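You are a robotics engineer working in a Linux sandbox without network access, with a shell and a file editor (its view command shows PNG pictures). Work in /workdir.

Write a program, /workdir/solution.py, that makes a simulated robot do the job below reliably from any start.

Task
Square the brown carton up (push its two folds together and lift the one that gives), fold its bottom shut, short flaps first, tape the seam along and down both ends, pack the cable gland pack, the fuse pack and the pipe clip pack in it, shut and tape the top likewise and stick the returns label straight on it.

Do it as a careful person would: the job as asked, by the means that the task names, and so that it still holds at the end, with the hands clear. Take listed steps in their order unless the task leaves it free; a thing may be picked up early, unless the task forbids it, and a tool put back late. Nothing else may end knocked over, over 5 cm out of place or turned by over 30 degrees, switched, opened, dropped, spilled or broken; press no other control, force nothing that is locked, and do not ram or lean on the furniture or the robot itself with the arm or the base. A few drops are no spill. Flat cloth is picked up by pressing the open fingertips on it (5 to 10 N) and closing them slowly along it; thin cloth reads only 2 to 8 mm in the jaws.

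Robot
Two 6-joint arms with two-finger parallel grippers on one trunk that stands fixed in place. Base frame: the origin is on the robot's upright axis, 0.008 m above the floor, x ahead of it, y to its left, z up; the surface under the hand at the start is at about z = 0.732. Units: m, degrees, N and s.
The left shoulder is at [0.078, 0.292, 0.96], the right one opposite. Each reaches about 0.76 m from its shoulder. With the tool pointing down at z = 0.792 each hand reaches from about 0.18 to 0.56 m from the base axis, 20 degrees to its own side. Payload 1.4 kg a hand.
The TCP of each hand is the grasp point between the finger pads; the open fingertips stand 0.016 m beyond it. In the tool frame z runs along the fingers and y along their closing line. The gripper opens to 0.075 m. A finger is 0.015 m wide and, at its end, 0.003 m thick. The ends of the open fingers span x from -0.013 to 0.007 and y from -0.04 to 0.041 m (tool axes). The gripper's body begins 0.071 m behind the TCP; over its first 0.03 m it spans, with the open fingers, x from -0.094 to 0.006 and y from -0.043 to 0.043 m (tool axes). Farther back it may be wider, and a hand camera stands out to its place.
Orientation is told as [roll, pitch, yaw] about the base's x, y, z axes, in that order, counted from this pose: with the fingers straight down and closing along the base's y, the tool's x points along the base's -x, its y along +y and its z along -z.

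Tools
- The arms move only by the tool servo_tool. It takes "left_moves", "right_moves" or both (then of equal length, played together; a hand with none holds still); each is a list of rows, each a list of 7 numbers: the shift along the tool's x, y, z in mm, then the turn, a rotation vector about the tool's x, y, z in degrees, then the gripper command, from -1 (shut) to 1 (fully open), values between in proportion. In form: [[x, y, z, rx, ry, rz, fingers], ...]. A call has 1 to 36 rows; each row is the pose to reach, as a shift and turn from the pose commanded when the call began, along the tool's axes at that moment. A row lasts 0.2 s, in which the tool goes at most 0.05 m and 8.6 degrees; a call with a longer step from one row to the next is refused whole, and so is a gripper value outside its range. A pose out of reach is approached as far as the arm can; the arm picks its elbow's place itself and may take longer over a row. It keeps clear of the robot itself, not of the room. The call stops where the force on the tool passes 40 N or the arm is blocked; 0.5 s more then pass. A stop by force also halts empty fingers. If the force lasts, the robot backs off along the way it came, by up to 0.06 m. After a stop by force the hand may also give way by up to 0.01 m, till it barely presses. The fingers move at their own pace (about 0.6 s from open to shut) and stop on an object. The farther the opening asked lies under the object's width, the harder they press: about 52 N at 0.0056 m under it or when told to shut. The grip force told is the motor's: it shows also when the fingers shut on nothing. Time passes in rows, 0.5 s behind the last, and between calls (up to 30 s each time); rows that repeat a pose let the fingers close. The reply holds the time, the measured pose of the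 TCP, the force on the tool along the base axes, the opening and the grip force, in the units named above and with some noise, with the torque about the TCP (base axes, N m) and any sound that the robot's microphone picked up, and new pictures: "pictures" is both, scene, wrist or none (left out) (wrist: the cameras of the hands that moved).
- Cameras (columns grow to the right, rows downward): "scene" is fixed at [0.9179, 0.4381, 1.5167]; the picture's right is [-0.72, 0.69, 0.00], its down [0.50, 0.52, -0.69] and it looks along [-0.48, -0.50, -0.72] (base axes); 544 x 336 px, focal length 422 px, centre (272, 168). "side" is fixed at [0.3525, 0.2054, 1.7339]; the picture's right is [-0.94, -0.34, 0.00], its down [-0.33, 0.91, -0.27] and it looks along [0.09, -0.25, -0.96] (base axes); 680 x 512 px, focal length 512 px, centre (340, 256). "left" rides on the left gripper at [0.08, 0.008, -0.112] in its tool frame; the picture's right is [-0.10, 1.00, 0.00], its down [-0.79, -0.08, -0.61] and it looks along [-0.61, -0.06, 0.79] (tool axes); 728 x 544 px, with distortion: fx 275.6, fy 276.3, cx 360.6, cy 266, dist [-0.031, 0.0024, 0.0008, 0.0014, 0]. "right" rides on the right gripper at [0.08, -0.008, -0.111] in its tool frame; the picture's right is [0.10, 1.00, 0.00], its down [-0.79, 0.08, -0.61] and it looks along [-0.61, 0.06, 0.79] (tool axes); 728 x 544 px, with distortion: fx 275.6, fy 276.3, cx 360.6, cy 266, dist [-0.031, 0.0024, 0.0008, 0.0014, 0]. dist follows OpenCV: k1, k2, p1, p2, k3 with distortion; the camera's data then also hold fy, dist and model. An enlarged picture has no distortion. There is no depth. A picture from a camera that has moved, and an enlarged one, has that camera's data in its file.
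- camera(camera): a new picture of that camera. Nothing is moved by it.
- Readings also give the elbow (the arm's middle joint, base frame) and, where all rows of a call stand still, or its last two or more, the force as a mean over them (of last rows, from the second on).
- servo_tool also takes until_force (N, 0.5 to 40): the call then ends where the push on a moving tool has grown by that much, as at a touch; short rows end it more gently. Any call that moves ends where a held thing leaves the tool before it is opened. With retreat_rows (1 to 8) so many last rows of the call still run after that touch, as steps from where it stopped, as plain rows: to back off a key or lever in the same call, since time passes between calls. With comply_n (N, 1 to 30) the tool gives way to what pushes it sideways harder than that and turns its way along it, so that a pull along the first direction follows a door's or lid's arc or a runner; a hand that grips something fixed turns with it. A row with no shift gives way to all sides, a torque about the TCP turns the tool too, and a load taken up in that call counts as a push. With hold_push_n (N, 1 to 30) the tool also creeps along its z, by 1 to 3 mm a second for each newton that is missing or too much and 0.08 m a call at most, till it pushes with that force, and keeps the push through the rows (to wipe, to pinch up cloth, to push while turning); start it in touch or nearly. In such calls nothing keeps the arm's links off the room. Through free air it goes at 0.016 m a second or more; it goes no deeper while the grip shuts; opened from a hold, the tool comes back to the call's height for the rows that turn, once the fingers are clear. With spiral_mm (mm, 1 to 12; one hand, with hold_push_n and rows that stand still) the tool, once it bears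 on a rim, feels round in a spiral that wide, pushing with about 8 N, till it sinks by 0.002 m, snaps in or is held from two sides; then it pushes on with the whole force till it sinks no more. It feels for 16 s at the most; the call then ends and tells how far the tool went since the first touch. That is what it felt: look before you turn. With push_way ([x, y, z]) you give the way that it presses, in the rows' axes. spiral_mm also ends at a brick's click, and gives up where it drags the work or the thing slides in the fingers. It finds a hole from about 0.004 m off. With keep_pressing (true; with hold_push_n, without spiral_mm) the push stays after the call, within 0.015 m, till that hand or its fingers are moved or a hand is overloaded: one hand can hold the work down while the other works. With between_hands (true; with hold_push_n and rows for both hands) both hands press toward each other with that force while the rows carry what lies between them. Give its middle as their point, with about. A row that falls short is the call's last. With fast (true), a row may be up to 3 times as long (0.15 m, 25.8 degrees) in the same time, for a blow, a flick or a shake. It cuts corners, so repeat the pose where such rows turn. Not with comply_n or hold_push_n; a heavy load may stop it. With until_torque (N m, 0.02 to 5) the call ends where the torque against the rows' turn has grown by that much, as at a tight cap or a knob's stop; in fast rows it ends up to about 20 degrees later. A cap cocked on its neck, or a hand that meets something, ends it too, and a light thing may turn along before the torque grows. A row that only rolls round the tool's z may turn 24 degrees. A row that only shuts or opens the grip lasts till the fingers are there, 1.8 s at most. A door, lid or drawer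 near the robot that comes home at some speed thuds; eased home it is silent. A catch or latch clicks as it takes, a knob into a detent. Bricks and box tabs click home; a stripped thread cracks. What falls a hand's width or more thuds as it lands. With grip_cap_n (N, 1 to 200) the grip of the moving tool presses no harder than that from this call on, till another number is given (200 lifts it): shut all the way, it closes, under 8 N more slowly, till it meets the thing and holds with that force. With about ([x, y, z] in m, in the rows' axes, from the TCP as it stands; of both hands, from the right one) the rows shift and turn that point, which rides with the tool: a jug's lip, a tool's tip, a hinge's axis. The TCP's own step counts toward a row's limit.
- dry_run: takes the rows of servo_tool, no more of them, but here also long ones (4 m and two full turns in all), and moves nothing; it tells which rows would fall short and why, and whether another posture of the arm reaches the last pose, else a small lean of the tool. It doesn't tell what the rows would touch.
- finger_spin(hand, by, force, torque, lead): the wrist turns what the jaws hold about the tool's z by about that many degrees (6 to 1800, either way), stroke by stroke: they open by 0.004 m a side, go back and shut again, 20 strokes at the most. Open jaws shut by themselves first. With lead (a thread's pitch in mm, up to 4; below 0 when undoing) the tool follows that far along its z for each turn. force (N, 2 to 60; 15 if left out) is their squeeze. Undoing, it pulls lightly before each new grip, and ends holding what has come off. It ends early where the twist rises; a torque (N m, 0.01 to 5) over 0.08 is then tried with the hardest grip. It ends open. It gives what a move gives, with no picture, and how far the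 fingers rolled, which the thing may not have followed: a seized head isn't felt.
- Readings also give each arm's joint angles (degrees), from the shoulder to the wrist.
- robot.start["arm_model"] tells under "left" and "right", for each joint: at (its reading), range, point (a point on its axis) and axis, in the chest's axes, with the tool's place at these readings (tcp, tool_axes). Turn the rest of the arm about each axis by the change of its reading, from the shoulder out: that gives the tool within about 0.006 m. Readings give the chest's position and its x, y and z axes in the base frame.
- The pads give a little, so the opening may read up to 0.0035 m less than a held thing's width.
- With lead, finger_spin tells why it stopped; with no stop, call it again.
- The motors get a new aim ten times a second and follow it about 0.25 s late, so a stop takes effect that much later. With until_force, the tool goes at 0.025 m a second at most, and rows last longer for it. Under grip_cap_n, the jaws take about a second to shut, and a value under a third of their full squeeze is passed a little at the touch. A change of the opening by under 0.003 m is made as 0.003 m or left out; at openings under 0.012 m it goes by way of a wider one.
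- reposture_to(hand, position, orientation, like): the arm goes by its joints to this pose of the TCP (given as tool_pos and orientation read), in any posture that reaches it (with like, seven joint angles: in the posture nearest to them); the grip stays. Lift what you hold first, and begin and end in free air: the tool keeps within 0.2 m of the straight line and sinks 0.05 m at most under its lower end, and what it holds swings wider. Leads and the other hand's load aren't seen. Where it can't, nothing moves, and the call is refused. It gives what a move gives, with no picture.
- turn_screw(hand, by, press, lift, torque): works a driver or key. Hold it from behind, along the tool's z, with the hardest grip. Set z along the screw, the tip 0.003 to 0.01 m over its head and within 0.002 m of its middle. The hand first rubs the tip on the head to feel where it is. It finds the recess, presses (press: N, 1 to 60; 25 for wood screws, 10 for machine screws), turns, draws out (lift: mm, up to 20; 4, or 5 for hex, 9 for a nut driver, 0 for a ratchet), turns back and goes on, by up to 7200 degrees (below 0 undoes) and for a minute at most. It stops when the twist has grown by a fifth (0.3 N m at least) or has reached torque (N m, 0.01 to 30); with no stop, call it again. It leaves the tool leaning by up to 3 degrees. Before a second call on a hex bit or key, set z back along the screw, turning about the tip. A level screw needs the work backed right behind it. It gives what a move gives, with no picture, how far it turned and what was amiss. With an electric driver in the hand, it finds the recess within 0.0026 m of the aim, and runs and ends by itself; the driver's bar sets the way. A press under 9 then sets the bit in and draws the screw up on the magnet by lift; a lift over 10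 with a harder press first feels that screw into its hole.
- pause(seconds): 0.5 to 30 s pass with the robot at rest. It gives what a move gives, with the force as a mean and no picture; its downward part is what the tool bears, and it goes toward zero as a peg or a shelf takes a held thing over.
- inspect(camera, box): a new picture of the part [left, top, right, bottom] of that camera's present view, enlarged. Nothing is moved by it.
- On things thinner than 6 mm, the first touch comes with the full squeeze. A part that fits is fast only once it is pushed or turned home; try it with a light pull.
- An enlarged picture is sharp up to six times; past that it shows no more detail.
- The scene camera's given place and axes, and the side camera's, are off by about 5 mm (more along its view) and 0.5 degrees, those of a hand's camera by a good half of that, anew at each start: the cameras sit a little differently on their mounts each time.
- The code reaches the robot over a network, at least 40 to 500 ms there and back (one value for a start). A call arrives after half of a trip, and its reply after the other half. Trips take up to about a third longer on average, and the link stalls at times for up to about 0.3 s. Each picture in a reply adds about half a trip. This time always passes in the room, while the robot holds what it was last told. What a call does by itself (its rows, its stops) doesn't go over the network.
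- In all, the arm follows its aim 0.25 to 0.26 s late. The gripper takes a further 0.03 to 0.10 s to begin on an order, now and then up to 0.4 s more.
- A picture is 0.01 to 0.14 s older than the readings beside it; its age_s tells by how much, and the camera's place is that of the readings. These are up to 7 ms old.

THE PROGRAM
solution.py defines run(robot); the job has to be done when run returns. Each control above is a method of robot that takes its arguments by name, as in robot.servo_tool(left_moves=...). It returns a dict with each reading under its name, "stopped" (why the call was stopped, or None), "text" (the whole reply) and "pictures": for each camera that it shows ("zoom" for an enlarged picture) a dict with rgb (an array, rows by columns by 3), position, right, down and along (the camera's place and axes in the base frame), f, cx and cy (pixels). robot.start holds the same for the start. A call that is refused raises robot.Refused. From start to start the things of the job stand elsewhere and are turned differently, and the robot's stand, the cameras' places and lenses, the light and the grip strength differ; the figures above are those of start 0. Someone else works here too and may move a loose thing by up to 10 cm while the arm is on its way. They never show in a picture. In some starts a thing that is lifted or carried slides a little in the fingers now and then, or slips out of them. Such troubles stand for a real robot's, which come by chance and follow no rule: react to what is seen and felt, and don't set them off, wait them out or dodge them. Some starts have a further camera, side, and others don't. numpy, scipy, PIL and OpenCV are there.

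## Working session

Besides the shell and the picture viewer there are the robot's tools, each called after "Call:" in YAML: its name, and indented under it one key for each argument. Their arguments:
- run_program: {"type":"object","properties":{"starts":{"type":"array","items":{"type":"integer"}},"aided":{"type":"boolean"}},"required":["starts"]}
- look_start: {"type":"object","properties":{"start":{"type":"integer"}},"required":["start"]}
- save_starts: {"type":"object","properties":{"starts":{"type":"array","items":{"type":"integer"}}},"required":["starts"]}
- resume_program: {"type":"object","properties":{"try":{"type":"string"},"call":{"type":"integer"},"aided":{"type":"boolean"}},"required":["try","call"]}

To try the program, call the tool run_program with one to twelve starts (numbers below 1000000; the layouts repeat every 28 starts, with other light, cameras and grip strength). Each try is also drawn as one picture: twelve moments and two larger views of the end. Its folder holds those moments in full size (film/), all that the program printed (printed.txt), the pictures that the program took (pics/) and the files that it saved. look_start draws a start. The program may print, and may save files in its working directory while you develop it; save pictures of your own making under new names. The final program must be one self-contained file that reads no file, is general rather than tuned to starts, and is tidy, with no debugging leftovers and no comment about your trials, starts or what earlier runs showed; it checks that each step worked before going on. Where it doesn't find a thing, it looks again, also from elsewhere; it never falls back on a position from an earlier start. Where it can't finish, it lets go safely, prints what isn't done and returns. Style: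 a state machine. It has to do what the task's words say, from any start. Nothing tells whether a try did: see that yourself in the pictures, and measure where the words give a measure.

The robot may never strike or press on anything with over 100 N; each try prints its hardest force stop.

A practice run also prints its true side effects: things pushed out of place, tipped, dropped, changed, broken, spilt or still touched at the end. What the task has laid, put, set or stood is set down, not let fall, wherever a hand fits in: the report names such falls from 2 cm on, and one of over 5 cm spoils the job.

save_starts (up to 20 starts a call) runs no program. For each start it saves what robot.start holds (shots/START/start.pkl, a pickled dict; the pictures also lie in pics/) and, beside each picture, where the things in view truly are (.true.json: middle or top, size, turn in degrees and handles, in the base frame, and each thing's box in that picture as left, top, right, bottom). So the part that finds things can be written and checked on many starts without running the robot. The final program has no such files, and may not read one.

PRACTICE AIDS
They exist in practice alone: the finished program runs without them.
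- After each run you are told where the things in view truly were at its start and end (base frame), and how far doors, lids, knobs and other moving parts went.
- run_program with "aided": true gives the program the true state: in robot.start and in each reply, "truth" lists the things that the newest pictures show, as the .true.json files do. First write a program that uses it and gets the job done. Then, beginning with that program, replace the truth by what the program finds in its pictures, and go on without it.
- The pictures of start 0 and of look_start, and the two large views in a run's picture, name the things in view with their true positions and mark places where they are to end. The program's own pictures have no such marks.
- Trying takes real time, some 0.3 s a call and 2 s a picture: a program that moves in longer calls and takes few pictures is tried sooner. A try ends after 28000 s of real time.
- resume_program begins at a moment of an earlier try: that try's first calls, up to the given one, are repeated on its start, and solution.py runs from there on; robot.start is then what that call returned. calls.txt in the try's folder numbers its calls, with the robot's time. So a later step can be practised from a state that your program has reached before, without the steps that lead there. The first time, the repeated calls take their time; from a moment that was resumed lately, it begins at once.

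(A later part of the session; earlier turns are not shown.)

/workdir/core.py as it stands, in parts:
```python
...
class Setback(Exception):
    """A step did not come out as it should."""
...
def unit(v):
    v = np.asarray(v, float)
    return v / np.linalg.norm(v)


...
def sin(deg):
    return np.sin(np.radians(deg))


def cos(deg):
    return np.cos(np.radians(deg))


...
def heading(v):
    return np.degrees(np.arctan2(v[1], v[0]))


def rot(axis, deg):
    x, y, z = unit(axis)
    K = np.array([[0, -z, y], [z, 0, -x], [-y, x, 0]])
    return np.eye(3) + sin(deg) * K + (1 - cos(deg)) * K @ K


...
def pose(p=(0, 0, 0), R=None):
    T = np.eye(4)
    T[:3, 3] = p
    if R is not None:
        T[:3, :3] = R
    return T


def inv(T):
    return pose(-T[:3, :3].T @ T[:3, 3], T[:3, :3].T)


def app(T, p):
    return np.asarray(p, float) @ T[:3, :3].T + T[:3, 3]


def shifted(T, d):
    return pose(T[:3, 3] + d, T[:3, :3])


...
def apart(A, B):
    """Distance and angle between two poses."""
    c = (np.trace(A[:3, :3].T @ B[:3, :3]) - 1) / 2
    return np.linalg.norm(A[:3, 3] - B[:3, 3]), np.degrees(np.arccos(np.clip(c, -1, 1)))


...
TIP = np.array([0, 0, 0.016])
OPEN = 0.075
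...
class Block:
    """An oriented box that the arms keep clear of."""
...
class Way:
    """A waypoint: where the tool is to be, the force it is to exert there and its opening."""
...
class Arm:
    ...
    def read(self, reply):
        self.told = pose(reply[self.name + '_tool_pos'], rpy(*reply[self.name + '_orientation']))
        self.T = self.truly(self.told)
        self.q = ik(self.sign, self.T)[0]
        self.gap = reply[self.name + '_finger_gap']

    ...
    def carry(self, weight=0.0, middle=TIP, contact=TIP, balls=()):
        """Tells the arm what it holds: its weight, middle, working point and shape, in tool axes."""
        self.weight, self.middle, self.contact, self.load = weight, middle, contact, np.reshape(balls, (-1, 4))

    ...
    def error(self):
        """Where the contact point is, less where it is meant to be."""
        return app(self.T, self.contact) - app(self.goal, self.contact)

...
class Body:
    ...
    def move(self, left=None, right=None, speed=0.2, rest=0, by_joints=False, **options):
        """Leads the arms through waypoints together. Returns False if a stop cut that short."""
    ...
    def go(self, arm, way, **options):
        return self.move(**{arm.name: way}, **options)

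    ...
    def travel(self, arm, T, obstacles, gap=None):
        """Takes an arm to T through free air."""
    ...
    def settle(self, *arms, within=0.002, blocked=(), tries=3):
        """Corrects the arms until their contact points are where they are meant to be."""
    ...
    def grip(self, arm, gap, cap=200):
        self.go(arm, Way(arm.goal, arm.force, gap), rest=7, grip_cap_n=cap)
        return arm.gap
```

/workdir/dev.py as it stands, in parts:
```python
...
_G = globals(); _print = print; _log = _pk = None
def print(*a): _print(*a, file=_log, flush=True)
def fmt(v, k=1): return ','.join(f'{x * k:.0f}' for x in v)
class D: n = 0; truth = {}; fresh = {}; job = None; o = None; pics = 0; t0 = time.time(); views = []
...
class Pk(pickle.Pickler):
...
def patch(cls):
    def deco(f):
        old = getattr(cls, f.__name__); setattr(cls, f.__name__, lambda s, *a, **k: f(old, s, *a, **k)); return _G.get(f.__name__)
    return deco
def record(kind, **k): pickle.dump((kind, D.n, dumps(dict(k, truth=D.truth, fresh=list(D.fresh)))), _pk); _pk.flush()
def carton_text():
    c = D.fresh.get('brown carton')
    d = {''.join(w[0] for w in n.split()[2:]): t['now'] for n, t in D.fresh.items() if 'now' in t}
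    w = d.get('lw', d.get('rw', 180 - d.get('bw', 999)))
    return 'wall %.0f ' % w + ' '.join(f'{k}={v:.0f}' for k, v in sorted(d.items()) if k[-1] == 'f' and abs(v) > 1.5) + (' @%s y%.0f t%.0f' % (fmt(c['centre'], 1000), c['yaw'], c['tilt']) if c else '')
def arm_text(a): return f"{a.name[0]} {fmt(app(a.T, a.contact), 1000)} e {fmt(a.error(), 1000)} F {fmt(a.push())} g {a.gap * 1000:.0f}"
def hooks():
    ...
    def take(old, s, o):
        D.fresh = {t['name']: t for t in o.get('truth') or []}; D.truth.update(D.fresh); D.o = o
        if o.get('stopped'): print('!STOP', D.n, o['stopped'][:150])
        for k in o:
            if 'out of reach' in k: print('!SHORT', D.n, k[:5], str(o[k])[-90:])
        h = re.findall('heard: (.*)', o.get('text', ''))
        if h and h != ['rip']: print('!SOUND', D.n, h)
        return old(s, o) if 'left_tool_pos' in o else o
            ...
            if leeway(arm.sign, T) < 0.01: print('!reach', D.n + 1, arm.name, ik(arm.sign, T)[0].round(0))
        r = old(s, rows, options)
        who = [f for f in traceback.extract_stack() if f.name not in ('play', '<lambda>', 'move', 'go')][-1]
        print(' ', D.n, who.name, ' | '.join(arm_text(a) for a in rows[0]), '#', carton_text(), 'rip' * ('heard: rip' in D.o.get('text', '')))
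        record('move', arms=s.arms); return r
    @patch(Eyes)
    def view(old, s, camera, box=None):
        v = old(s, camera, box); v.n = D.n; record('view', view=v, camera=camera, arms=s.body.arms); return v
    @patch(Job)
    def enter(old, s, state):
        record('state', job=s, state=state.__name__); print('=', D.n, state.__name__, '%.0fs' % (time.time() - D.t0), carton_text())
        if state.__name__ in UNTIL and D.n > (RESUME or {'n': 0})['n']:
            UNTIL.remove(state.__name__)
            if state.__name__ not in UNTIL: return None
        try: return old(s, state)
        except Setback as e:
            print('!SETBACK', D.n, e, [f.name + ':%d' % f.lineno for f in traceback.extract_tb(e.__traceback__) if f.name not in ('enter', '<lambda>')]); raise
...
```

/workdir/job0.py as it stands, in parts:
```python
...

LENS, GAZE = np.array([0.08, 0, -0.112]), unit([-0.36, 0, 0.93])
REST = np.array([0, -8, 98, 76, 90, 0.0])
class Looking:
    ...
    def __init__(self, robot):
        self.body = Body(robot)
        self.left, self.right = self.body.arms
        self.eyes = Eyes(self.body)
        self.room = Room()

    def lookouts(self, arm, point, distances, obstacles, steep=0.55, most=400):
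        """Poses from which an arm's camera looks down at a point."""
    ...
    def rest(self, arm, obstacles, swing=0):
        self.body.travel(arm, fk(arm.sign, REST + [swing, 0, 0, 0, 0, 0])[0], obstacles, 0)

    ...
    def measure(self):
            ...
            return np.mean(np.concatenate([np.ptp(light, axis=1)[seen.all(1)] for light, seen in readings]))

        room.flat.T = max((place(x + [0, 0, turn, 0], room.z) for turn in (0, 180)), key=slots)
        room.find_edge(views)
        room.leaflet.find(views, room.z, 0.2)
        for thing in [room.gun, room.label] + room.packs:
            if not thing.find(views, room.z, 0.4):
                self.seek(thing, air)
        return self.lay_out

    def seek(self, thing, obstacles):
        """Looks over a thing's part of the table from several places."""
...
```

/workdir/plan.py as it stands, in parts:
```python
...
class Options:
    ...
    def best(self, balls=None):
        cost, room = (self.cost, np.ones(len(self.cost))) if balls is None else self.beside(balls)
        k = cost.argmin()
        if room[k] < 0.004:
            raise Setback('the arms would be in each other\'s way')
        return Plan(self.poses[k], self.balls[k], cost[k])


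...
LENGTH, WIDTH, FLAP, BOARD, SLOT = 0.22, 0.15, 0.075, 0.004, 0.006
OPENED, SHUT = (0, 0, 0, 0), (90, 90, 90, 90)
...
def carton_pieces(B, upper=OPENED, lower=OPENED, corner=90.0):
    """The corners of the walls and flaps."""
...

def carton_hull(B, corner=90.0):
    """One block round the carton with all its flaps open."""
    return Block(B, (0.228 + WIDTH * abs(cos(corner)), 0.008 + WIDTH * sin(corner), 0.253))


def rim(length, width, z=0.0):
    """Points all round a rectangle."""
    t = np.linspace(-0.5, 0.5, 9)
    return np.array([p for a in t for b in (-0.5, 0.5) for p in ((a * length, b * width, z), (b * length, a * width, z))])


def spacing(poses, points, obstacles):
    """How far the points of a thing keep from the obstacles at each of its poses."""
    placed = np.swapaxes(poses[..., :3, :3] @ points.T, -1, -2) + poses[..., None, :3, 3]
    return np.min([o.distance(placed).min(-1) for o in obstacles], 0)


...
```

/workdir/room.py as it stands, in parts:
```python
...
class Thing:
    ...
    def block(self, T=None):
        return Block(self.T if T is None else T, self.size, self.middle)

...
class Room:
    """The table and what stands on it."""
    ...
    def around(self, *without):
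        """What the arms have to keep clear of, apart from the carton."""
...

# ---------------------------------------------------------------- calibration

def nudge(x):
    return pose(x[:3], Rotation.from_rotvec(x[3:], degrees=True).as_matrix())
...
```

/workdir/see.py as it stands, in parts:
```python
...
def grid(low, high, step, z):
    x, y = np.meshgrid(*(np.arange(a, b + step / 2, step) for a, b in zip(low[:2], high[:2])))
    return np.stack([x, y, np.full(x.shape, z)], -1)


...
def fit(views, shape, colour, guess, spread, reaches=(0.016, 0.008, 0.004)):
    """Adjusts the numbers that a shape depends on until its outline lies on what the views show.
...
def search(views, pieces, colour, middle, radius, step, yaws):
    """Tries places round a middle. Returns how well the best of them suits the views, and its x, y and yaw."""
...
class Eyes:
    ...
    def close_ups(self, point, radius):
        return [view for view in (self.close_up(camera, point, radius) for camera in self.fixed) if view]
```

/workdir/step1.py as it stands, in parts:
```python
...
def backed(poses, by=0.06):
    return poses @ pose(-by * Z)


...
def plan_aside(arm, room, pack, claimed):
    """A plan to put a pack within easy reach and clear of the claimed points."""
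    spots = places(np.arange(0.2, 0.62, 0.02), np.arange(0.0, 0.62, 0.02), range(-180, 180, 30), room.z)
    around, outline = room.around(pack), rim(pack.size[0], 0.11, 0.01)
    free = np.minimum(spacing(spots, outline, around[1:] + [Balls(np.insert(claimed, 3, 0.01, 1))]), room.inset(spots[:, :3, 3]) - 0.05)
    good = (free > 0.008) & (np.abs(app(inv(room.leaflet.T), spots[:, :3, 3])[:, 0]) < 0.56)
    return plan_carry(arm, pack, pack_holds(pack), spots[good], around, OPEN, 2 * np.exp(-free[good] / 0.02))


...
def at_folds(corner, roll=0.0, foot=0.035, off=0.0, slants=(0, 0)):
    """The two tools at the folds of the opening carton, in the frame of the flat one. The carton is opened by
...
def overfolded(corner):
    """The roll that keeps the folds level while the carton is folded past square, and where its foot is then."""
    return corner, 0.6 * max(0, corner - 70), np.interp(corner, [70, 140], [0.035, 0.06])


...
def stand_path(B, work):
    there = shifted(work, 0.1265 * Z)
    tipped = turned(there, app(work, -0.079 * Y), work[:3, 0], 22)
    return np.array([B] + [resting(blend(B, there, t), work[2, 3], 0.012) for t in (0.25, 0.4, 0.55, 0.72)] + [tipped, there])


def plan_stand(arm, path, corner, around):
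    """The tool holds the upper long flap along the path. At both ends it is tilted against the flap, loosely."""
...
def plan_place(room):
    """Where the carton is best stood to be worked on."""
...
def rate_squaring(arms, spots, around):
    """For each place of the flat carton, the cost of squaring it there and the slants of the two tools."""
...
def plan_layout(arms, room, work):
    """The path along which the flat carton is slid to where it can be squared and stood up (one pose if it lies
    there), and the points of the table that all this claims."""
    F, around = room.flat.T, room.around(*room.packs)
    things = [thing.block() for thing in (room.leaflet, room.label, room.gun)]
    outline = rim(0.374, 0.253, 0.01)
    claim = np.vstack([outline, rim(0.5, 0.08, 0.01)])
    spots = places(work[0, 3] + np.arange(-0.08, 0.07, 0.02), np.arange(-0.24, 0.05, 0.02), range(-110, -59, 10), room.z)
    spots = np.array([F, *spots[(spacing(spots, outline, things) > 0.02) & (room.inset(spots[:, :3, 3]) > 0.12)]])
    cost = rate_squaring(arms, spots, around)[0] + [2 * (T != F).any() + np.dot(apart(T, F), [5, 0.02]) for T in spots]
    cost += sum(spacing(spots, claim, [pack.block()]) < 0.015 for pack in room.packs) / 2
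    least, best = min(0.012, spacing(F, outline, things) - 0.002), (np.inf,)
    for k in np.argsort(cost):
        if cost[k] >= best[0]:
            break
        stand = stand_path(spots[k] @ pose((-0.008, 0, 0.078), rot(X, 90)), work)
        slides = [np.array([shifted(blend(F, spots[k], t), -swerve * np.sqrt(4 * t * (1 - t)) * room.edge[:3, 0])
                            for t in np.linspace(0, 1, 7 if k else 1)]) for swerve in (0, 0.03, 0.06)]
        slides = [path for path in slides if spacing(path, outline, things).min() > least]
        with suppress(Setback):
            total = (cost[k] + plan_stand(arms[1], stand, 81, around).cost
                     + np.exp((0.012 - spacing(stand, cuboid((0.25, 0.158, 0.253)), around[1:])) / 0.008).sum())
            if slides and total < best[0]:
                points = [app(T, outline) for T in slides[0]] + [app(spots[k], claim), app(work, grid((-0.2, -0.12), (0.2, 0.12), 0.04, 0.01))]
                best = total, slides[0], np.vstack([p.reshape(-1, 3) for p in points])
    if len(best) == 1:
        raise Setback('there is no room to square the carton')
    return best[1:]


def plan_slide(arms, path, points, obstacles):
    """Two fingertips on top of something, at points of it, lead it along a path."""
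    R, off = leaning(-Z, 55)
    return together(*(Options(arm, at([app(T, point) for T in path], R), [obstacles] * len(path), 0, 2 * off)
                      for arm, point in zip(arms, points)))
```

View /workdir/v/m.png

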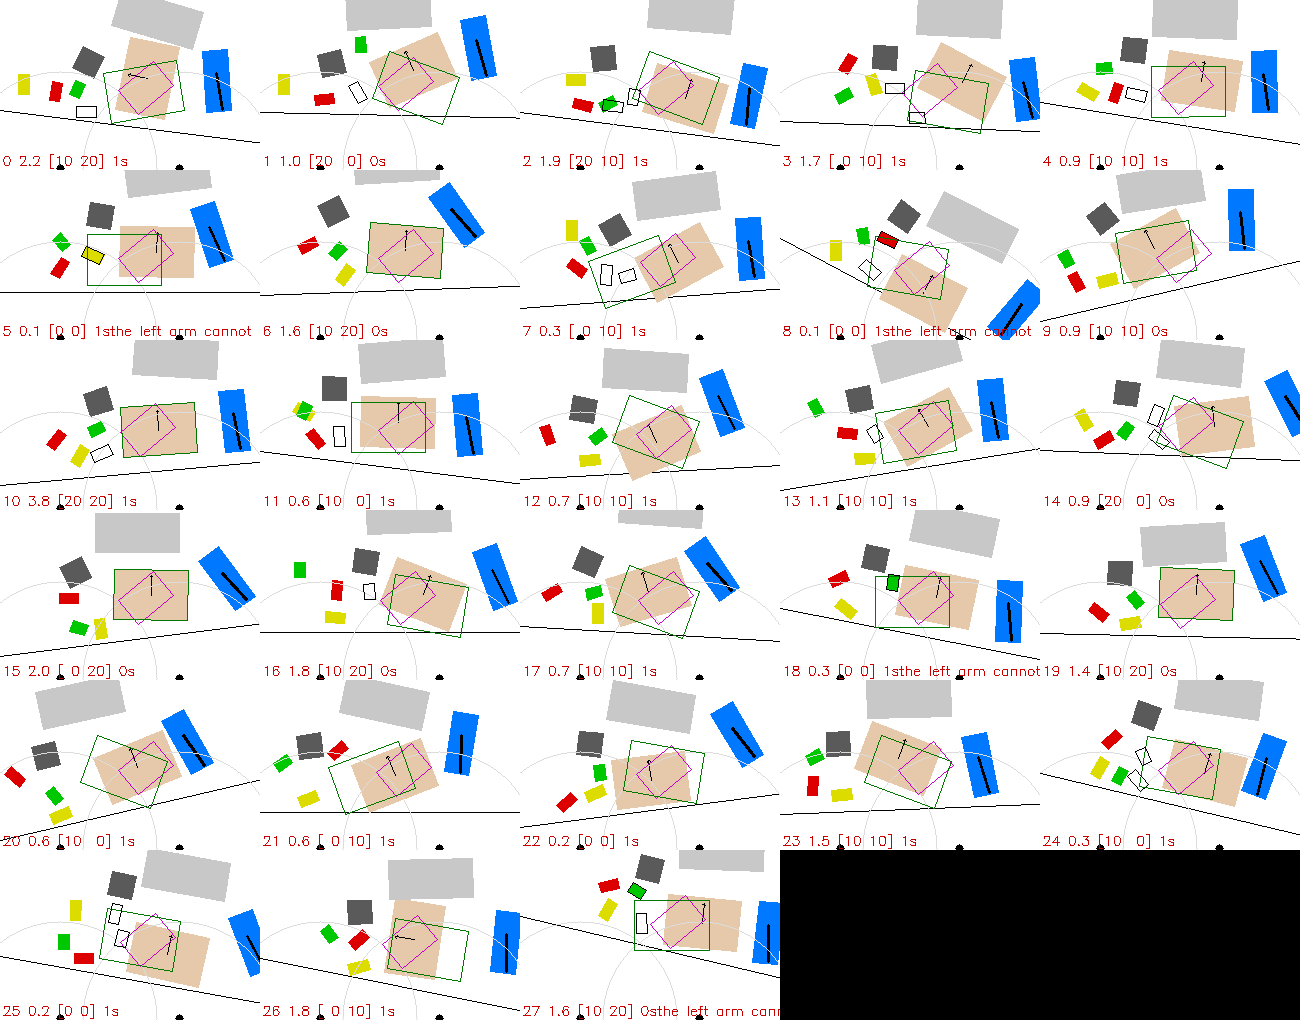

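```bash
cd /workdir && export OMP_NUM_THREADS=1 && python3 - <<'E'
s=open('step1.py').read()
s=s.replace("""rim(pack.size[0], 0.11, 0.01)
""","""grid((-0.05, -0.04), (0.05, 0.04), 0.02, 0.01).reshape(-1, 3)
""").replace("(np.abs(app(inv(room.leaflet.T), spots[:, :3, 3])[:, 0]) < 0.56)","(app(inv(room.edge), spots[:, :3, 3])[:, 1] < 0.6)")
s=s.replace("cost += sum(spacing(spots, claim, [pack.block()]) < 0.015 for pack in room.packs) / 2","cost += 1.5 * sum(spacing(spots, claim, [pack.block()]) < 0.015 for pack in room.packs)")
s=s.replace("np.arange(0.0, 0.62, 0.02), range(-180, 180, 30)","np.arange(0.0, 0.62, 0.02), range(0, 360, 30)")
open('step1.py','w').write(s)
s=open('job0.py').read()
s=s.replace("return self.lay_out","return self.arrange")
s+='''
    def glances(self, point, radius):
        """Views of a place from the fixed cameras and from the hands that face it."""
        views = self.eyes.close_ups(point, radius)
        for arm in self.body.arms:
            if unit(point - app(arm.T, LENS)) @ arm.T[:3, :3] @ AXIS > cos(55):
                views.append(self.eyes.view(arm.name))
        return views

    def sight(self, thing):
        """Looks where a thing is now. Returns whether that is where it was."""
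        was = thing.T
        if not thing.find(self.glances(app(was, thing.middle), 0.13 + thing.size.max() / 2), self.room.z):
            self.seek(thing, self.obstacles())
        distance, angle = apart(was, thing.T)
        return distance < 0.015 and angle < 10

    def obstacles(self, *without):
        return self.room.around(*without) + (self.carton.blocks() if self.carton else [self.room.flat.block()])

    def locate(self, loose=()):
        """Looks where the opened carton is, how square, and how its loose flaps stand."""
        for arm in (None, *self.body.arms):
            if arm:
                middle, obstacles = self.carton.B[:3, 3], self.obstacles()
                self.body.travel(arm, self.lookouts(arm, middle, (0.3, 0.36, 0.43), obstacles).best().poses[0], obstacles)
            if self.carton.find(self.glances(self.carton.B[:3, 3], 0.27), loose):
                return self.carton.B
        raise Setback('the carton is not as it should be')

    def fetch(self, arm, thing, planner, gap, width, force):
        """Takes a thing as the planner says. Returns the tool's pose in its frame, and where it is to go."""
        body = self.body
        for _ in range(4):
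            taken, held, spot = planner()
            body.travel(arm, backed(thing.T @ taken), self.obstacles(), gap)
            if not self.sight(thing):
                continue
            T = thing.T @ taken
            body.go(arm, backed(T, 0.035), speed=0.1)
            body.settle(arm)
            body.go(arm, T, speed=0.06)
            body.settle(arm, tries=1)
            if abs(body.grip(arm, 0, force) - width) < 0.005:
                return held, spot
            body.grip(arm, gap)
            body.go(arm, backed(T), speed=0.1)
            self.sight(thing)
        raise Setback('the %s cannot be taken' % thing.name)

    def put(self, arm, T, gap):
        """Sets down what an arm holds, and lets go of it."""
        body = self.body
        body.go(arm, shifted(T, 0.012 * Z), speed=0.1)
        body.settle(arm)
        body.go(arm, shifted(T, -0.002 * Z), speed=0.04)
        arm.carry()
        body.go(arm, T)
        body.grip(arm, gap)
        body.go(arm, backed(T), speed=0.1)
'''
s=s.replace("LENS, GAZE = np.array([0.08, 0, -0.112]), unit([-0.36, 0, 0.93])","LENS, AXIS, GAZE = np.array([0.08, 0, -0.112]), unit([-0.61, 0, 0.79]), unit([-0.36, 0, 0.93])")
s=s.replace("        self.room = Room()\n","        self.room, self.carton, self.work = Room(), None, None\n")
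open('job0.py','w').write(s)
s=open('room.py').read()
s=s.replace('''

# ---------------------------------------------------------------- calibration''','''

class Carton:
    """The opened carton: its frame, the angle at its corners and the angles of its upper and lower flaps."""

    def __init__(self, B, corner=90.0, upper=OPENED, lower=OPENED):
        self.B, self.corner, self.upper, self.lower = B, corner, upper, lower

    def blocks(self):
        return [carton_hull(self.B, self.corner, 0.053 + FLAP * max(0, cos(min(self.upper))))]

    def find(self, views, loose):
        """Fits the carton to the views, near where it was or else up to a hand's width from there."""
        loose = list(loose)

        def state(x):
            upper = np.array(self.upper, float)
            upper[loose] = x[4:]
            return pose((*x[:2], self.B[2, 3]), rot(Z, x[2]) @ self.B[:3, :3]), upper, self.lower, x[3]

        def refined(x):
            return fit(views, lambda x: carton_pieces(*state(x)), 'brown', [*x, self.corner, *np.array(self.upper)[loose]],
                       [0.02, 0.02, 10, 6] + [12] * len(loose), (0.024, 0.012, 0.006, 0.004))

        x, share = refined([*self.B[:2, 3], 0])
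        if share < 0.75:
            pieces = [piece - self.B[:3, 3] for piece in carton_pieces(self.B, self.upper, self.lower, self.corner)]
            other = refined(search(views, pieces, 'brown', self.B[:3, 3], 0.12, 0.015, range(-35, 36, 7))[1])
            x, share = max((x, share), other, key=lambda found: found[1])
        if share > 0.55:
            self.B, self.upper, _, self.corner = state(x)
        return share > 0.55


# ---------------------------------------------------------------- calibration''')
open('room.py','w').write(s)
s=open('plan.py').read()
s=s.replace('''def carton_hull(B, corner=90.0):
    """One block round the carton with all its flaps open."""
    return Block(B, (0.228 + WIDTH * abs(cos(corner)), 0.008 + WIDTH * sin(corner), 0.253))''','''def carton_hull(B, corner=90.0, top=0.1265):
    """One block round the carton and its flaps."""
    return Block(B, (0.228 + WIDTH * abs(cos(corner)), 0.008 + WIDTH * sin(corner), top + 0.1265), (top - 0.1265) / 2 * Z)''')
open('plan.py','w').write(s)
s=open('dev.py').read()
s=s.replace("    @patch(Job)\n","""    @patch(Carton)
    def find(old, s, views, loose):
        r = old(s, views, loose); print('~ carton', r, len(views), 'share %.2f' % D.share, fmt(s.B[:3, 3], 1000), 'y%.1f c%.0f' % (heading(s.B[:, 0]), s.corner), fmt(s.upper), '#', carton_text()); record('fit', views=[v.n for v in views], pieces=carton_pieces(s.B, s.upper, s.lower, s.corner)); return r
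    @patch(Thing)
    def find(old, s, views, *a):
        r = old(s, views, *a)
        if s.T is not None: record('fit', views=[v.n for v in views], pieces=[app(s.T, p) for p in s.pieces])
        if len(views) < 9: t = D.truth.get(s.name.replace('tape', 'blue tape').replace('carton', 'brown carton')); print('~', s.name, r, len(views), 'share %.2f' % D.share, r and (fmt(s.T[:2, 3], 1000), round(heading(s.T[:, 0]))), t and (fmt(t['centre'], 1000), t['yaw']))
        return r
    def fit2(*a, fit=fit):
        r = fit(*a); D.share = r[1]; return r
    _G['fit'] = fit2
    @patch(Job)
""")
s=s.replace("""(' @%s y%.0f t%.0f' % (fmt(c['centre'], 1000), c['yaw'], c['tilt']) if c else '')""","""(' @%s y%.0f t%.0f' % (fmt(np.add(c['centre'], D.fresh.get('brown carton back wall', c)['centre']), 500), c['yaw'], c['tilt']) if c else '')""")
open('dev.py','w').write(s)
E
cat > job1.py <<'E'


class Squaring(Looking):
    """From the flat carton to the tube that stands bottom up."""

    def arrange(self):
        """Makes room: puts packs aside and slides the flat carton to where both hands can get at its folds."""
        room, body = self.room, self.body
        self.work = plan_place(room)
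        for _ in range(4):
            self.sight(room.flat)
            path, claimed = plan_layout(body.arms, room, self.work)
            for pack in room.packs:
                if pack.block().distance(claimed).min() < 0.01:
                    self.put_aside(pack, claimed)
            if len(path) == 1:
                return self.square
            across = 0.1 * path[3, 1, :3]
            self.slide(path, [0.01 * Z + across, 0.011 * Z - across], self.obstacles())
            room.flat.T = path[-1]
        raise Setback('the flat carton does not slide into place')

    def put_aside(self, pack, claimed):
        arm = self.left
        held, spot = self.fetch(arm, pack, lambda: plan_aside(arm, self.room, pack, claimed), OPEN, pack.size[1], 25)
        self.lift(arm, pack, held)
        self.body.travel(arm, shifted(spot @ held, 0.03 * Z), self.obstacles(pack))
        pack.T = spot
        self.put(arm, spot @ held, OPEN)
        self.sight(pack)

    def lift(self, arm, pack, held):
        radius = pack.size[2] / 2
        middles = [(x, y, radius) for x in np.linspace(-1, 1, 4) * (pack.size[0] / 2 - 0.7 * radius)
                   for y in np.array([-1, 1]) * (pack.size[1] / 2 - 0.7 * radius)]
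        arm.carry(1.0, app(inv(held), pack.middle), balls=np.insert(app(inv(held), middles), 3, radius, 1))
        self.body.go(arm, shifted(backed(arm.goal, 0.02), 0.015 * Z), speed=0.1)

    def slide(self, path, points, obstacles):
        body = self.body
        plans = plan_slide(body.arms, path, points, self.room.around())
        for arm, plan in zip(body.arms, plans):
            self.rest(body.other(arm), obstacles) if arm is self.left else None
            body.travel(arm, backed(plan.poses[0], 0.03), obstacles, 0)
        body.move(*([plan.poses[0], Way(plan.poses[0], -6 * Z)] for plan in plans), speed=0.05)
        body.move(*([Way(T, -6 * Z + 4 * unit(T[:3, 3] - S[:3, 3])) for S, T in zip(plan.poses, plan.poses[1:])] for plan in plans), speed=0.06)
        body.move(*([Way(T, -4 * Z), T, backed(T, 0.05)] for T in (shifted(arm.goal, arm.error()) for arm in body.arms)), speed=0.1)

    def square(self):
        """Pushes the folds together, lifts the right one, and folds the carton well past square, since it springs back."""
        body, room, (left, right) = self.body, self.room, self.body.arms
        F = room.flat.T
        slants = rate_squaring(body.arms, F[None], room.around(*room.packs))[1][0]

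        def ways(stage, force, down=(0, 0), raised=0.0):
            A, B = (F @ T for T in at_folds(*stage, slants=slants))
            push = force * unit(app(B, TIP) - app(A, TIP))
            return (Way(A, push * [1, 1, 0] - down[0] * Z),
                    Way(shifted(B, raised * Z), -push - down[1] * Z, 0.015 if stage[0] < 40 else 0.025))

        self.rest(right, self.obstacles())
        ready = ways((2, 0, 0.035, 0.012), 0)
        for arm, way, gap in zip(body.arms, ready, (0.004, 0.015)):
            body.travel(arm, shifted(way.T, 0.04 * Z), self.obstacles(), gap)
        if not self.sight(room.flat):
            return self.arrange
        F = room.flat.T
        body.move(*ways((2, 0, 0.035, 0.009), 0), speed=0.05)
        body.move(*ways((2,), 7, (5, 4)), speed=0.03)
        body.move(*ways((2,), 12, (5, 4)))
        body.move(*ways((2,), 14, (5, -1), 0.02), speed=0.05)
        body.move(*ways((2,), 20, (5, -1), 0.03), speed=0.03)
        for corner, force in ((18, 19), (26, 16), (35, 12), (45, 9), (57, 6), (70, 5)):
            body.move(*ways((corner,), force, (4, 0)), speed=0.06)
        for corner in (90, 110, 125, 140):
            body.move(*ways(overfolded(corner), 5, (-0.5, -0.5)), speed=0.08)
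        body.take(body.robot.pause(seconds=8))
        for stage, force in (((120, 22, 0.08), 3), ((95, 0, 0.09), 1.5), ((85, 0, 0.09), 0.5), ((78, 0, 0.09, 0.012), 0)):
            body.move(*ways(stage, force), speed=0.07)
        body.move(*(backed(arm.goal, 0.05) for arm in body.arms), speed=0.1)
        self.carton = Carton(F @ pose((-0.008, 0, 0.078), rot(X, 90)), 81)
        self.locate()
        return self.stand

    def stand(self):
        """Takes the lying tube by the upper flap of its bottom and stands it on its other end."""
        body, arm, carton = self.body, self.right, self.carton
        path = stand_path(carton.B, self.work)
        poses = plan_stand(arm, path, carton.corner, self.room.around()).poses
        self.rest(self.left, self.obstacles())
        body.travel(arm, poses[0], self.obstacles(), 0.05)
        body.go(arm, [poses[1], Way(shifted(poses[1], 0.015 * Z), gap=0.018)], speed=0.1)
        if body.grip(arm, 0, 20) < 0.001:
            raise Setback('the flap was missed')
        arm.carry(1.0)
        body.go(arm, list(poses[2:6]), speed=0.12)
        arm.carry()
        body.go(arm, poses[6], speed=0.06)
        body.go(arm, Way(poses[7], gap=0.028), speed=0.05)
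        body.go(arm, [Way(poses[7], gap=0.06), poses[8]], speed=0.1)
        carton.B = path[-1]
        self.locate()
        return self.fold_short_flaps

    def fold_short_flaps(self):
        pass
E
python3 mk.py until=fold_short_flaps && python3 -c "import solution"
```

```text
(no output)
```

Call:
run_program:
  starts: [0,14,19]
  aided: true

```text
start 0: the program ran to its end; ended at 209 s after 110 calls; force stops 0; side effects: none; picture: runs/065_start0/film.png
truly, at the start (base frame, m): brown carton middle [0.435, -0.124, 0.734], turned -12.0 degrees; cable gland pack middle [0.339, 0.168, 0.752], turned -89.0 degrees; brown carton inside top [0.426, -0.168, 0.811], turned -12.0 degrees; fuse pack middle [0.453, 0.214, 0.742], turned -22.0 degrees; pipe clip pack middle [0.441, 0.32, 0.751], turned 171.0 degrees; returns label middle [0.566, 0.17, 0.808], turned -117.0 degrees; brown carton left bottom flap middle [0.383, -0.2, 0.741], turned to 0.0 degrees (shut 90.0, open 0.0); brown carton left wall middle [0.401, -0.117, 0.741], turned to 2.0 degrees (shut 90.0, open 0.0); brown carton front bottom flap middle [0.417, -0.211, 0.734], turned to 0.0 degrees (shut 90.0, open 0.0); brown carton left top flap middle [0.418, -0.034, 0.741], turned to 0.0 degrees (shut 90.0, open 0.0); brown carton front top flap middle [0.453, -0.037, 0.734], turned to 0.0 degrees (shut 90.0, open 0.0); label feeder middle [0.589, 0.158, 0.77], turned -117.0 degrees; brown carton back bottom flap middle [0.564, -0.241, 0.743], turned to 0.0 degrees (shut 90.0, open 0.0); brown carton back wall middle [0.582, -0.154, 0.743], turned to 178.0 degrees (shut 90.0, open 0.0); brown carton back top flap middle [0.6, -0.067, 0.743], turned to 0.0 degrees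 (shut 90.0, open 0.0); blue tape gun middle [0.497, -0.49, 0.761], turned 8.0 degrees
truly, at the end (base frame, m): brown carton middle [0.46, -0.212, 0.859], turned -37.0 degrees; cable gland pack middle [0.339, 0.168, 0.752], turned -89.0 degrees; brown carton inside top [0.506, -0.15, 0.903], turned -37.0 degrees; fuse pack middle [0.453, 0.214, 0.742], turned -22.0 degrees; pipe clip pack middle [0.441, 0.32, 0.751], turned 171.0 degrees; returns label middle [0.566, 0.17, 0.808], turned -117.0 degrees; brown carton back bottom flap middle [0.555, -0.091, 0.948], turned to 0.1 degrees (shut 90.0, open 0.0); brown carton left bottom flap middle [0.418, -0.083, 0.944], turned to -0.2 degrees (shut 90.0, open 0.0); brown carton front bottom flap middle [0.46, -0.211, 0.948], turned to 0.1 degrees (shut 90.0, open 0.0); brown carton back wall middle [0.555, -0.091, 0.859], turned to 91.0 degrees (shut 90.0, open 0.0); brown carton right bottom flap middle [0.596, -0.219, 0.944], turned to -0.0 degrees (shut 90.0, open 0.0); brown carton left wall middle [0.418, -0.083, 0.859], turned to 89.0 degrees (shut 90.0, open 0.0); brown carton right wall middle [0.596, -0.219, 0.859], turned to 89.0 degrees (shut 90.0, open 0.0); brown carton back top flap middle [0.555, -0.091, 0.77], turned to 0.2 degrees (shut 90.0, open 0.0); brown carton left top flap middle [0.418, -0.083, 0.774], turned to 0.3 degrees (shut 90.0, open 0.0); brown carton front top flap middle [0.46, -0.211, 0.77], turned to 1.4 degrees (shut 90.0, open 0.0)
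truly, parts that move: brown carton left bottom flap turns from 90 (shut) to 0 (open) degrees: 0 at the start, -0.2 to 0 on the way, -0.2 at the end; brown carton left wall turns from 90 (shut) to 0 (open) degrees: 2 at the start, 2 to 135 on the way, 89 at the end; brown carton front bottom flap turns from 90 (shut) to 0 (open) degrees: 0 at the start, 0 to 0.1 on the way, 0.1 at the end; brown carton left top flap turns from 90 (shut) to 0 (open) degrees: 0 at the start, 0 to 0.4 on the way, 0.3 at the end; brown carton front top flap turns from 90 (shut) to 0 (open) degrees: 0 at the start, 0 to 2.7 on the way, 1.4 at the end; brown carton back bottom flap turns from 90 (shut) to 0 (open) degrees: 0 at the start, -11.6 to 0.4 on the way, 0.1 at the end; brown carton back wall turns from 90 (shut) to 0 (open) degrees: 178 at the start, 45 to 178 on the way, 91 at the end; brown carton back top flap turns from 90 (shut) to 0 (open) degrees: 0 at the start, 0 to 0.2 on the way, 0.2 at the end

start 14: the program ran to its end; ended at 267 s after 148 calls; force stops 0; side effects: none; picture: runs/065_start14/film.png
truly, at the start (base frame, m): brown carton middle [0.459, -0.199, 0.733], turned -82.0 degrees; cable gland pack middle [0.522, 0.021, 0.751], turned 158.0 degrees; brown carton inside top [0.415, -0.205, 0.81], turned -82.0 degrees; fuse pack middle [0.447, 0.171, 0.741], turned -37.0 degrees; pipe clip pack middle [0.401, 0.007, 0.75], turned -131.0 degrees; returns label middle [0.607, 0.17, 0.806], turned -98.0 degrees; brown carton left bottom flap middle [0.37, -0.175, 0.74], turned to 0.0 degrees (shut 90.0, open 0.0); brown carton front bottom flap middle [0.371, -0.21, 0.733], turned to 0.0 degrees (shut 90.0, open 0.0); brown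 carton left wall middle [0.454, -0.164, 0.74], turned to 2.0 degrees (shut 90.0, open 0.0); brown carton back bottom flap middle [0.39, -0.359, 0.742], turned to 0.0 degrees (shut 90.0, open 0.0); brown carton back wall middle [0.478, -0.347, 0.742], turned to 178.0 degrees (shut 90.0, open 0.0); brown carton left top flap middle [0.538, -0.153, 0.74], turned to 0.0 degrees (shut 90.0, open 0.0); brown carton front top flap middle [0.547, -0.187, 0.733], turned to 0.0 degrees (shut 90.0, open 0.0); brown carton back top flap middle [0.567, -0.336, 0.742], turned to 0.0 degrees (shut 90.0, open 0.0)
truly, at the end (base frame, m): brown carton middle [0.464, -0.203, 0.858], turned -37.0 degrees; cable gland pack middle [0.482, 0.32, 0.751], turned 152.0 degrees; brown carton inside top [0.511, -0.142, 0.902], turned -37.0 degrees; fuse pack middle [0.447, 0.171, 0.741], turned -37.0 degrees; pipe clip pack middle [0.598, 0.305, 0.75], turned -29.0 degrees; returns label middle [0.607, 0.17, 0.806], turned -98.0 degrees; brown carton back bottom flap middle [0.556, -0.08, 0.947], turned to -0.0 degrees (shut 90.0, open 0.0); brown carton left bottom flap middle [0.421, -0.074, 0.943], turned to -0.3 degrees (shut 90.0, open 0.0); brown carton front bottom flap middle [0.464, -0.203, 0.947], turned to 0.6 degrees (shut 90.0, open 0.0); brown carton back wall middle [0.556, -0.08, 0.858], turned to 89.6 degrees (shut 90.0, open 0.0); brown carton left wall middle [0.421, -0.074, 0.858], turned to 90.4 degrees (shut 90.0, open 0.0); brown carton right bottom flap middle [0.599, -0.21, 0.943], turned to 0.0 degrees (shut 90.0, open 0.0); brown carton right wall middle [0.599, -0.209, 0.858], turned to 90.4 degrees (shut 90.0, open 0.0); brown carton back top flap middle [0.556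, -0.08, 0.769], turned to -0.5 degrees (shut 90.0, open 0.0); brown carton left top flap middle [0.421, -0.074, 0.773], turned to 0.0 degrees (shut 90.0, open 0.0); brown carton front top flap middle [0.465, -0.202, 0.769], turned to 1.3 degrees (shut 90.0, open 0.0)
truly, parts that move: brown carton left bottom flap turns from 90 (shut) to 0 (open) degrees: 0 at the start, -0.3 to 0 on the way, -0.3 at the end; brown carton front bottom flap turns from 90 (shut) to 0 (open) degrees: 0 at the start, 0 to 0.7 on the way, 0.6 at the end; brown carton left wall turns from 90 (shut) to 0 (open) degrees: 2 at the start, 2 to 135 on the way, 90.4 at the end; brown carton back bottom flap turns from 90 (shut) to 0 (open) degrees: 0 at the start, -12.4 to 0 on the way, -0 at the end; brown carton back wall turns from 90 (shut) to 0 (open) degrees: 178 at the start, 45 to 178 on the way, 89.6 at the end; brown carton left top flap turns from 90 (shut) to 0 (open) degrees: 0 at the start, 0 to 0 on the way, 0 at the end; brown carton front top flap turns from 90 (shut) to 0 (open) degrees: 0 at the start, 0 to 7.4 on the way, 1.3 at the end; brown carton back top flap turns from 90 (shut) to 0 (open) degrees: 0 at the start, -0.5 to 0.1 on the way, -0.5 at the end

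start 19: the program ran to its end; ended at 194 s after 110 calls; force stops 0; side effects: none; picture: runs/065_start19/film.png
truly, at the start (base frame, m): brown carton middle [0.483, -0.108, 0.74], turned -93.0 degrees; cable gland pack middle [0.333, 0.147, 0.758], turned -81.0 degrees; brown carton inside top [0.438, -0.106, 0.816], turned -93.0 degrees; fuse pack middle [0.45, 0.123, 0.748], turned -141.0 degrees; pipe clip pack middle [0.387, 0.307, 0.757], turned -129.0 degrees; returns label middle [0.557, 0.201, 0.813], turned -91.0 degrees; brown carton front bottom flap middle [0.394, -0.104, 0.74], turned to 0.0 degrees (shut 90.0, open 0.0); brown carton left bottom flap middle [0.399, -0.069, 0.746], turned to 0.0 degrees (shut 90.0, open 0.0); brown carton back bottom flap middle [0.387, -0.254, 0.749], turned to 0.0 degrees (shut 90.0, open 0.0); brown carton left wall middle [0.484, -0.073, 0.746], turned to 2.0 degrees (shut 90.0, open 0.0); brown carton back wall middle [0.476, -0.258, 0.749], turned to 178.0 degrees (shut 90.0, open 0.0); brown carton left top flap middle [0.569, -0.077, 0.746], turned to 0.0 degrees (shut 90.0, open 0.0); brown carton front top flap middle [0.571, -0.112, 0.74], turned to 0.0 degrees (shut 90.0, open 0.0); brown carton back top flap middle [0.565, -0.262, 0.749], turned to 0.0 degrees (shut 90.0, open 0.0); leaflet middle [0.727, -0.123, 0.871], turned -87.0 degrees
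truly, at the end (base frame, m): brown carton middle [0.363, -0.118, 0.74], turned -99.0 degrees; cable gland pack middle [0.333, 0.147, 0.758], turned -81.0 degrees; brown carton inside top [0.319, -0.111, 0.816], turned -99.0 degrees; fuse pack middle [0.45, 0.123, 0.748], turned -141.0 degrees; pipe clip pack middle [0.387, 0.307, 0.757], turned -129.0 degrees; returns label middle [0.557, 0.201, 0.813], turned -91.0 degrees; brown carton back wall middle [0.36, -0.135, 0.892], turned to 96.6 degrees (shut 90.0, open 0.0); brown carton back bottom flap middle [0.273, -0.121, 0.893], turned to -0.9 degrees (shut 90.0, open 0.0); brown carton back top flap middle [0.448, -0.148, 0.892], turned to 0.4 degrees (shut 90.0, open 0.0); brown carton left wall middle [0.379, -0.016, 0.816], turned to 83.4 degrees (shut 90.0, open 0.0); brown carton left bottom flap middle [0.295, -0.002, 0.816], turned to -1.2 degrees (shut 90.0, open 0.0); brown carton left top flap middle [0.463, -0.029, 0.816], turned to 1.0 degrees (shut 90.0, open 0.0); brown carton right wall middle [0.345, -0.237, 0.816], turned to 83.4 degrees (shut 90.0, open 0.0); brown carton right bottom flap middle [0.261, -0.224, 0.816], turned to 0.0 degrees (shut 90.0, open 0.0); brown carton right top flap middle [0.429, -0.25, 0.816], turned to -0.4 degrees (shut 90.0, open 0.0); brown carton front bottom flap middle [0.275, -0.104, 0.74], turned to 0.4 degrees (shut 90.0, open 0.0)
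truly, parts that move: brown carton front bottom flap turns from 90 (shut) to 0 (open) degrees: 0 at the start, 0 to 0.4 on the way, 0.4 at the end; brown carton left bottom flap turns from 90 (shut) to 0 (open) degrees: 0 at the start, -2.6 to 0 on the way, -1.2 at the end; brown carton back bottom flap turns from 90 (shut) to 0 (open) degrees: 0 at the start, -10.2 to 0.9 on the way, -0.9 at the end; brown carton left wall turns from 90 (shut) to 0 (open) degrees: 2 at the start, 2 to 135 on the way, 83.4 at the end; brown carton back wall turns from 90 (shut) to 0 (open) degrees: 178 at the start, 45 to 178 on the way, 96.6 at the end; brown carton left top flap turns from 90 (shut) to 0 (open) degrees: 0 at the start, 0 to 1 on the way, 1 at the end; brown carton front top flap turns from 90 (shut) to 0 (open) degrees: 0 at the start, 0 to 6.1 on the way, 1.4 at the end; brown carton back top flap turns from 90 (shut) to 0 (open) degrees: 0 at the start, 0 to 0.4 on the way, 0.4 at the end
```

```bash
cd /workdir && grep -E '^[=!~]' runs/065_start19/log.txt | cut -c1-150; echo; awk '$1>=52 || /^[=!~]/' runs/065_start0/log.txt | grep -v travel | cut -c1-150 | tail -n +3
```

```text
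= 0 survey 0s wall 2  @480,-183,744 y-93 t0
= 6 measure 6s wall 2  @480,-183,744 y-93 t0
= 53 arrange 91s wall 2  @480,-183,744 y-93 t0
~ carton True 3 share 0.99 ('473,-183', -93) ('483,-108,740', -93.0)
= 56 square 103s wall 2  @480,-183,744 y-93 t0
~ carton True 4 share 0.97 ('473,-182', -93) ('483,-108,740', -93.0)
~ carton True 4 share 0.90 476,-165,816 y-94.9 c92 0,0,0,0 # wall 92  @482,-166,816 y-95 t0
= 88 stand 146s wall 92  @482,-166,816 y-95 t0
~ carton False 4 share 0.12 440,-140,865 y-50.0 c92 0,0,0,0 # wall 86  @448,-110,883 y-99 t47
~ carton False 4 share 0.13 440,-140,865 y-50.0 c92 0,0,0,0 # wall 86  @448,-110,883 y-99 t47
~ carton False 4 share 0.13 440,-140,865 y-50.0 c92 0,0,0,0 # wall 83  @362,-126,816 y-99 t0
!SETBACK 110 the carton is not as it should be ['stand:1421', 'locate:1288']
= end 110 181s wall 83  @362,-126,816 y-99 t0

= 53 arrange 95s wall 2  @435,-124,734 y-12 t0
~ carton True 3 share 0.97 ('506,-138', -12) ('435,-124,734', -12.0)
  60 slide l 429,-68,741 e -1,4,-1 F 1,-2,-8 g 0 | r 581,-206,742 e -1,-2,-1 F 1,1,-8 g 0 # wall 2  @508,-139,738 y-12 t0 
  61 slide l 503,-121,742 e 7,-6,-0 F 1,-1,-4 g 0 | r 334,-239,743 e -11,7,0 F -2,1,-8 g 0 # wall 2  @416,-188,738 y-114 t0 
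  62 slide l 487,-97,780 e -3,2,-4 F -1,1,2 g 0 | r 325,-239,794 e -0,-0,1 F 0,-0,1 g 0 # wall 2  @416,-188,738 y-114 t0 
~ carton True 4 share 0.95 ('413,-187', -114) ('447,-120,734', -114.0)
= 66 square 121s wall 2  @416,-188,738 y-114 t0
~ carton True 4 share 0.78 ('414,-186', -114) ('447,-120,734', -114.0)
  74 square l 501,-4,737 e -0,-1,2 F 0,-0,-1 g 4 | r 336,-375,738 e -1,1,-1 F 1,1,-2 g 15 # wall 2  @416,-188,738 y-114 t0 
  75 square l 491,-16,734 e -7,-4,-2 F -2,-7,-8 g 4 | r 335,-360,738 e -5,8,-1 F 4,7,-9 g 15 # wall 2  @418,-186,738 y-114 t0 
  76 square l 489,-18,735 e -8,-7,-1 F -4,-11,-7 g 3 | r 335,-359,738 e -5,9,-1 F 6,10,-6 g 14 # wall 2  @417,-186,738 y-114 t0 
  77 square l 489,-19,735 e -8,-8,-1 F -5,-13,-7 g 3 | r 337,-358,760 e -3,11,2 F 5,11,1 g 14 # wall 2  @418,-186,750 y-114 t3 
  78 square l 487,-22,735 e -10,-10,-1 F -7,-17,-6 g 3 | r 348,-354,781 e 8,14,13 F 8,15,-2 g 14 # wall 19  @426,-186,761 y-114 t0 
  79 square l 488,-21,735 e -10,-10,-0 F -6,-17,-6 g 2 | r 349,-350,790 e 6,11,11 F 6,14,-1 g 14 # wall 23  @427,-184,766 y-114 t0 
  80 square l 488,-20,735 e -9,-9,-0 F -5,-14,-6 g 3 | r 352,-343,807 e 4,9,8 F 5,12,-2 g 14 # wall 30  @428,-181,774 y-114 t0 
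  81 square l 489,-18,735 e -8,-6,-0 F -4,-10,-2 g 3 | r 358,-331,827 e 4,7,8 F 4,9,-3 g 15 # wall 40  @430,-175,785 y-114 t0 
  82 square l 489,-17,735 e -8,-5,-0 F -3,-7,-3 g 4 | r 365,-311,848 e 4,9,8 F 1,5,-2 g 25 # wall 54  @434,-163,798 y-115 t1 
  83 square l 490,-15,735 e -7,-3,0 F -1,-5,-3 g 4 | r 369,-286,862 e -3,9,1 F 1,2,-0 g 25 # wall 65  @438,-152,806 y-115 t1 
  84 square l 490,-15,735 e -7,-2,1 F -1,-4,-4 g 4 | r 384,-261,876 e -1,3,-1 F 2,3,-1 g 25 # wall 76  @444,-138,812 y-115 t0 
  85 square l 480,-32,776 e -12,-9,-3 F -1,-1,3 g 4 | r 392,-247,887 e 1,5,4 F 1,2,-0 g 25 # wall 98  @440,-139,838 y-116 t9 
  86 square l 471,-56,822 e -13,-12,-1 F -1,-1,2 g 4 | r 396,-233,889 e 0,7,3 F 1,2,-0 g 25 # wall 117  @433,-149,856 y-115 t24 
  87 square l 462,-74,855 e -13,-11,1 F -1,-2,1 g 4 | r 400,-223,889 e -1,7,2 F 1,2,-0 g 25 # wall 133  @434,-154,871 y-115 t34 
  88 square l 464,-82,874 e 0,6,-7 F -2,-6,0 g 3 | r 404,-220,889 e -0,0,3 F 4,7,-1 g 25 # wall 135  @437,-155,884 y-115 t42 
  90 square l 465,-77,817 e -7,-9,2 F 0,-1,-0 g 4 | r 393,-233,884 e -3,6,-1 F -1,-2,1 g 25 # wall 126  @430,-156,858 y-117 t26 
  91 square l 471,-67,736 e -4,-4,3 F 1,-1,-2 g 4 | r 387,-252,884 e -2,3,-1 F -1,-2,1 g 25 # wall 99  @428,-161,818 y-117 t4 
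  92 square l 471,-67,736 e -4,-4,3 F 0,-1,-4 g 4 | r 378,-277,885 e -0,2,0 F -1,-2,2 g 25 # wall 88  @422,-174,818 y-118 t4 
  93 square l 474,-64,736 e -5,-10,9 F 1,1,-4 g 4 | r 367,-304,889 e 0,2,1 F -1,-2,2 g 25 # wall 88  @422,-174,818 y-117 t3 
  94 square l 471,-23,765 e -4,-1,-0 F 0,1,-0 g 4 | r 341,-335,918 e 0,2,0 F -1,-2,3 g 25 # wall 87  @422,-171,811 y-117 t0 
~ carton True 4 share 0.92 420,-169,810 y-117.4 c88 0,0,0,0 # wall 87  @422,-171,811 y-117 t0
= 98 stand 168s wall 87  @422,-171,811 y-117 t0
  101 stand r 335,-128,896 e -0,1,-0 F 0,-1,0 g 18 # wall 87  @422,-171,815 y-117 t2 
  102 grip r 338,-130,907 e 2,-1,10 F 2,-0,-2 g 3 # wall 85 bbf=-12 @423,-171,814 y-118 t3 
  103 stand r 480,-105,1016 e 9,6,13 F -0,-1,-3 g 3 # wall 97 bbf=-5 @484,-142,894 y-70 t55 
  104 stand r 457,-136,1003 e 8,7,9 F -1,-1,-1 g 3 # wall 107 bbf=-5 @462,-166,878 y-51 t58 
  105 stand r 529,-80,958 e 4,-1,6 F -1,-0,0 g 28 # wall 90 ftf=3 @517,-152,873 y-51 t76 
  106 stand r 506,-95,1007 e -2,-1,-1 F -1,-0,2 g 60 # wall 89  @508,-152,859 y-37 t90 
~ carton True 4 share 0.62 505,-150,858 y-37.7 c90 0,0,0,0 # wall 89  @508,-152,859 y-37 t90
= 110 fold_short_flaps 192s wall 89  @508,-152,859 y-37 t90
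= end 110 192s wall 89  @508,-152,859 y-37 t90
```

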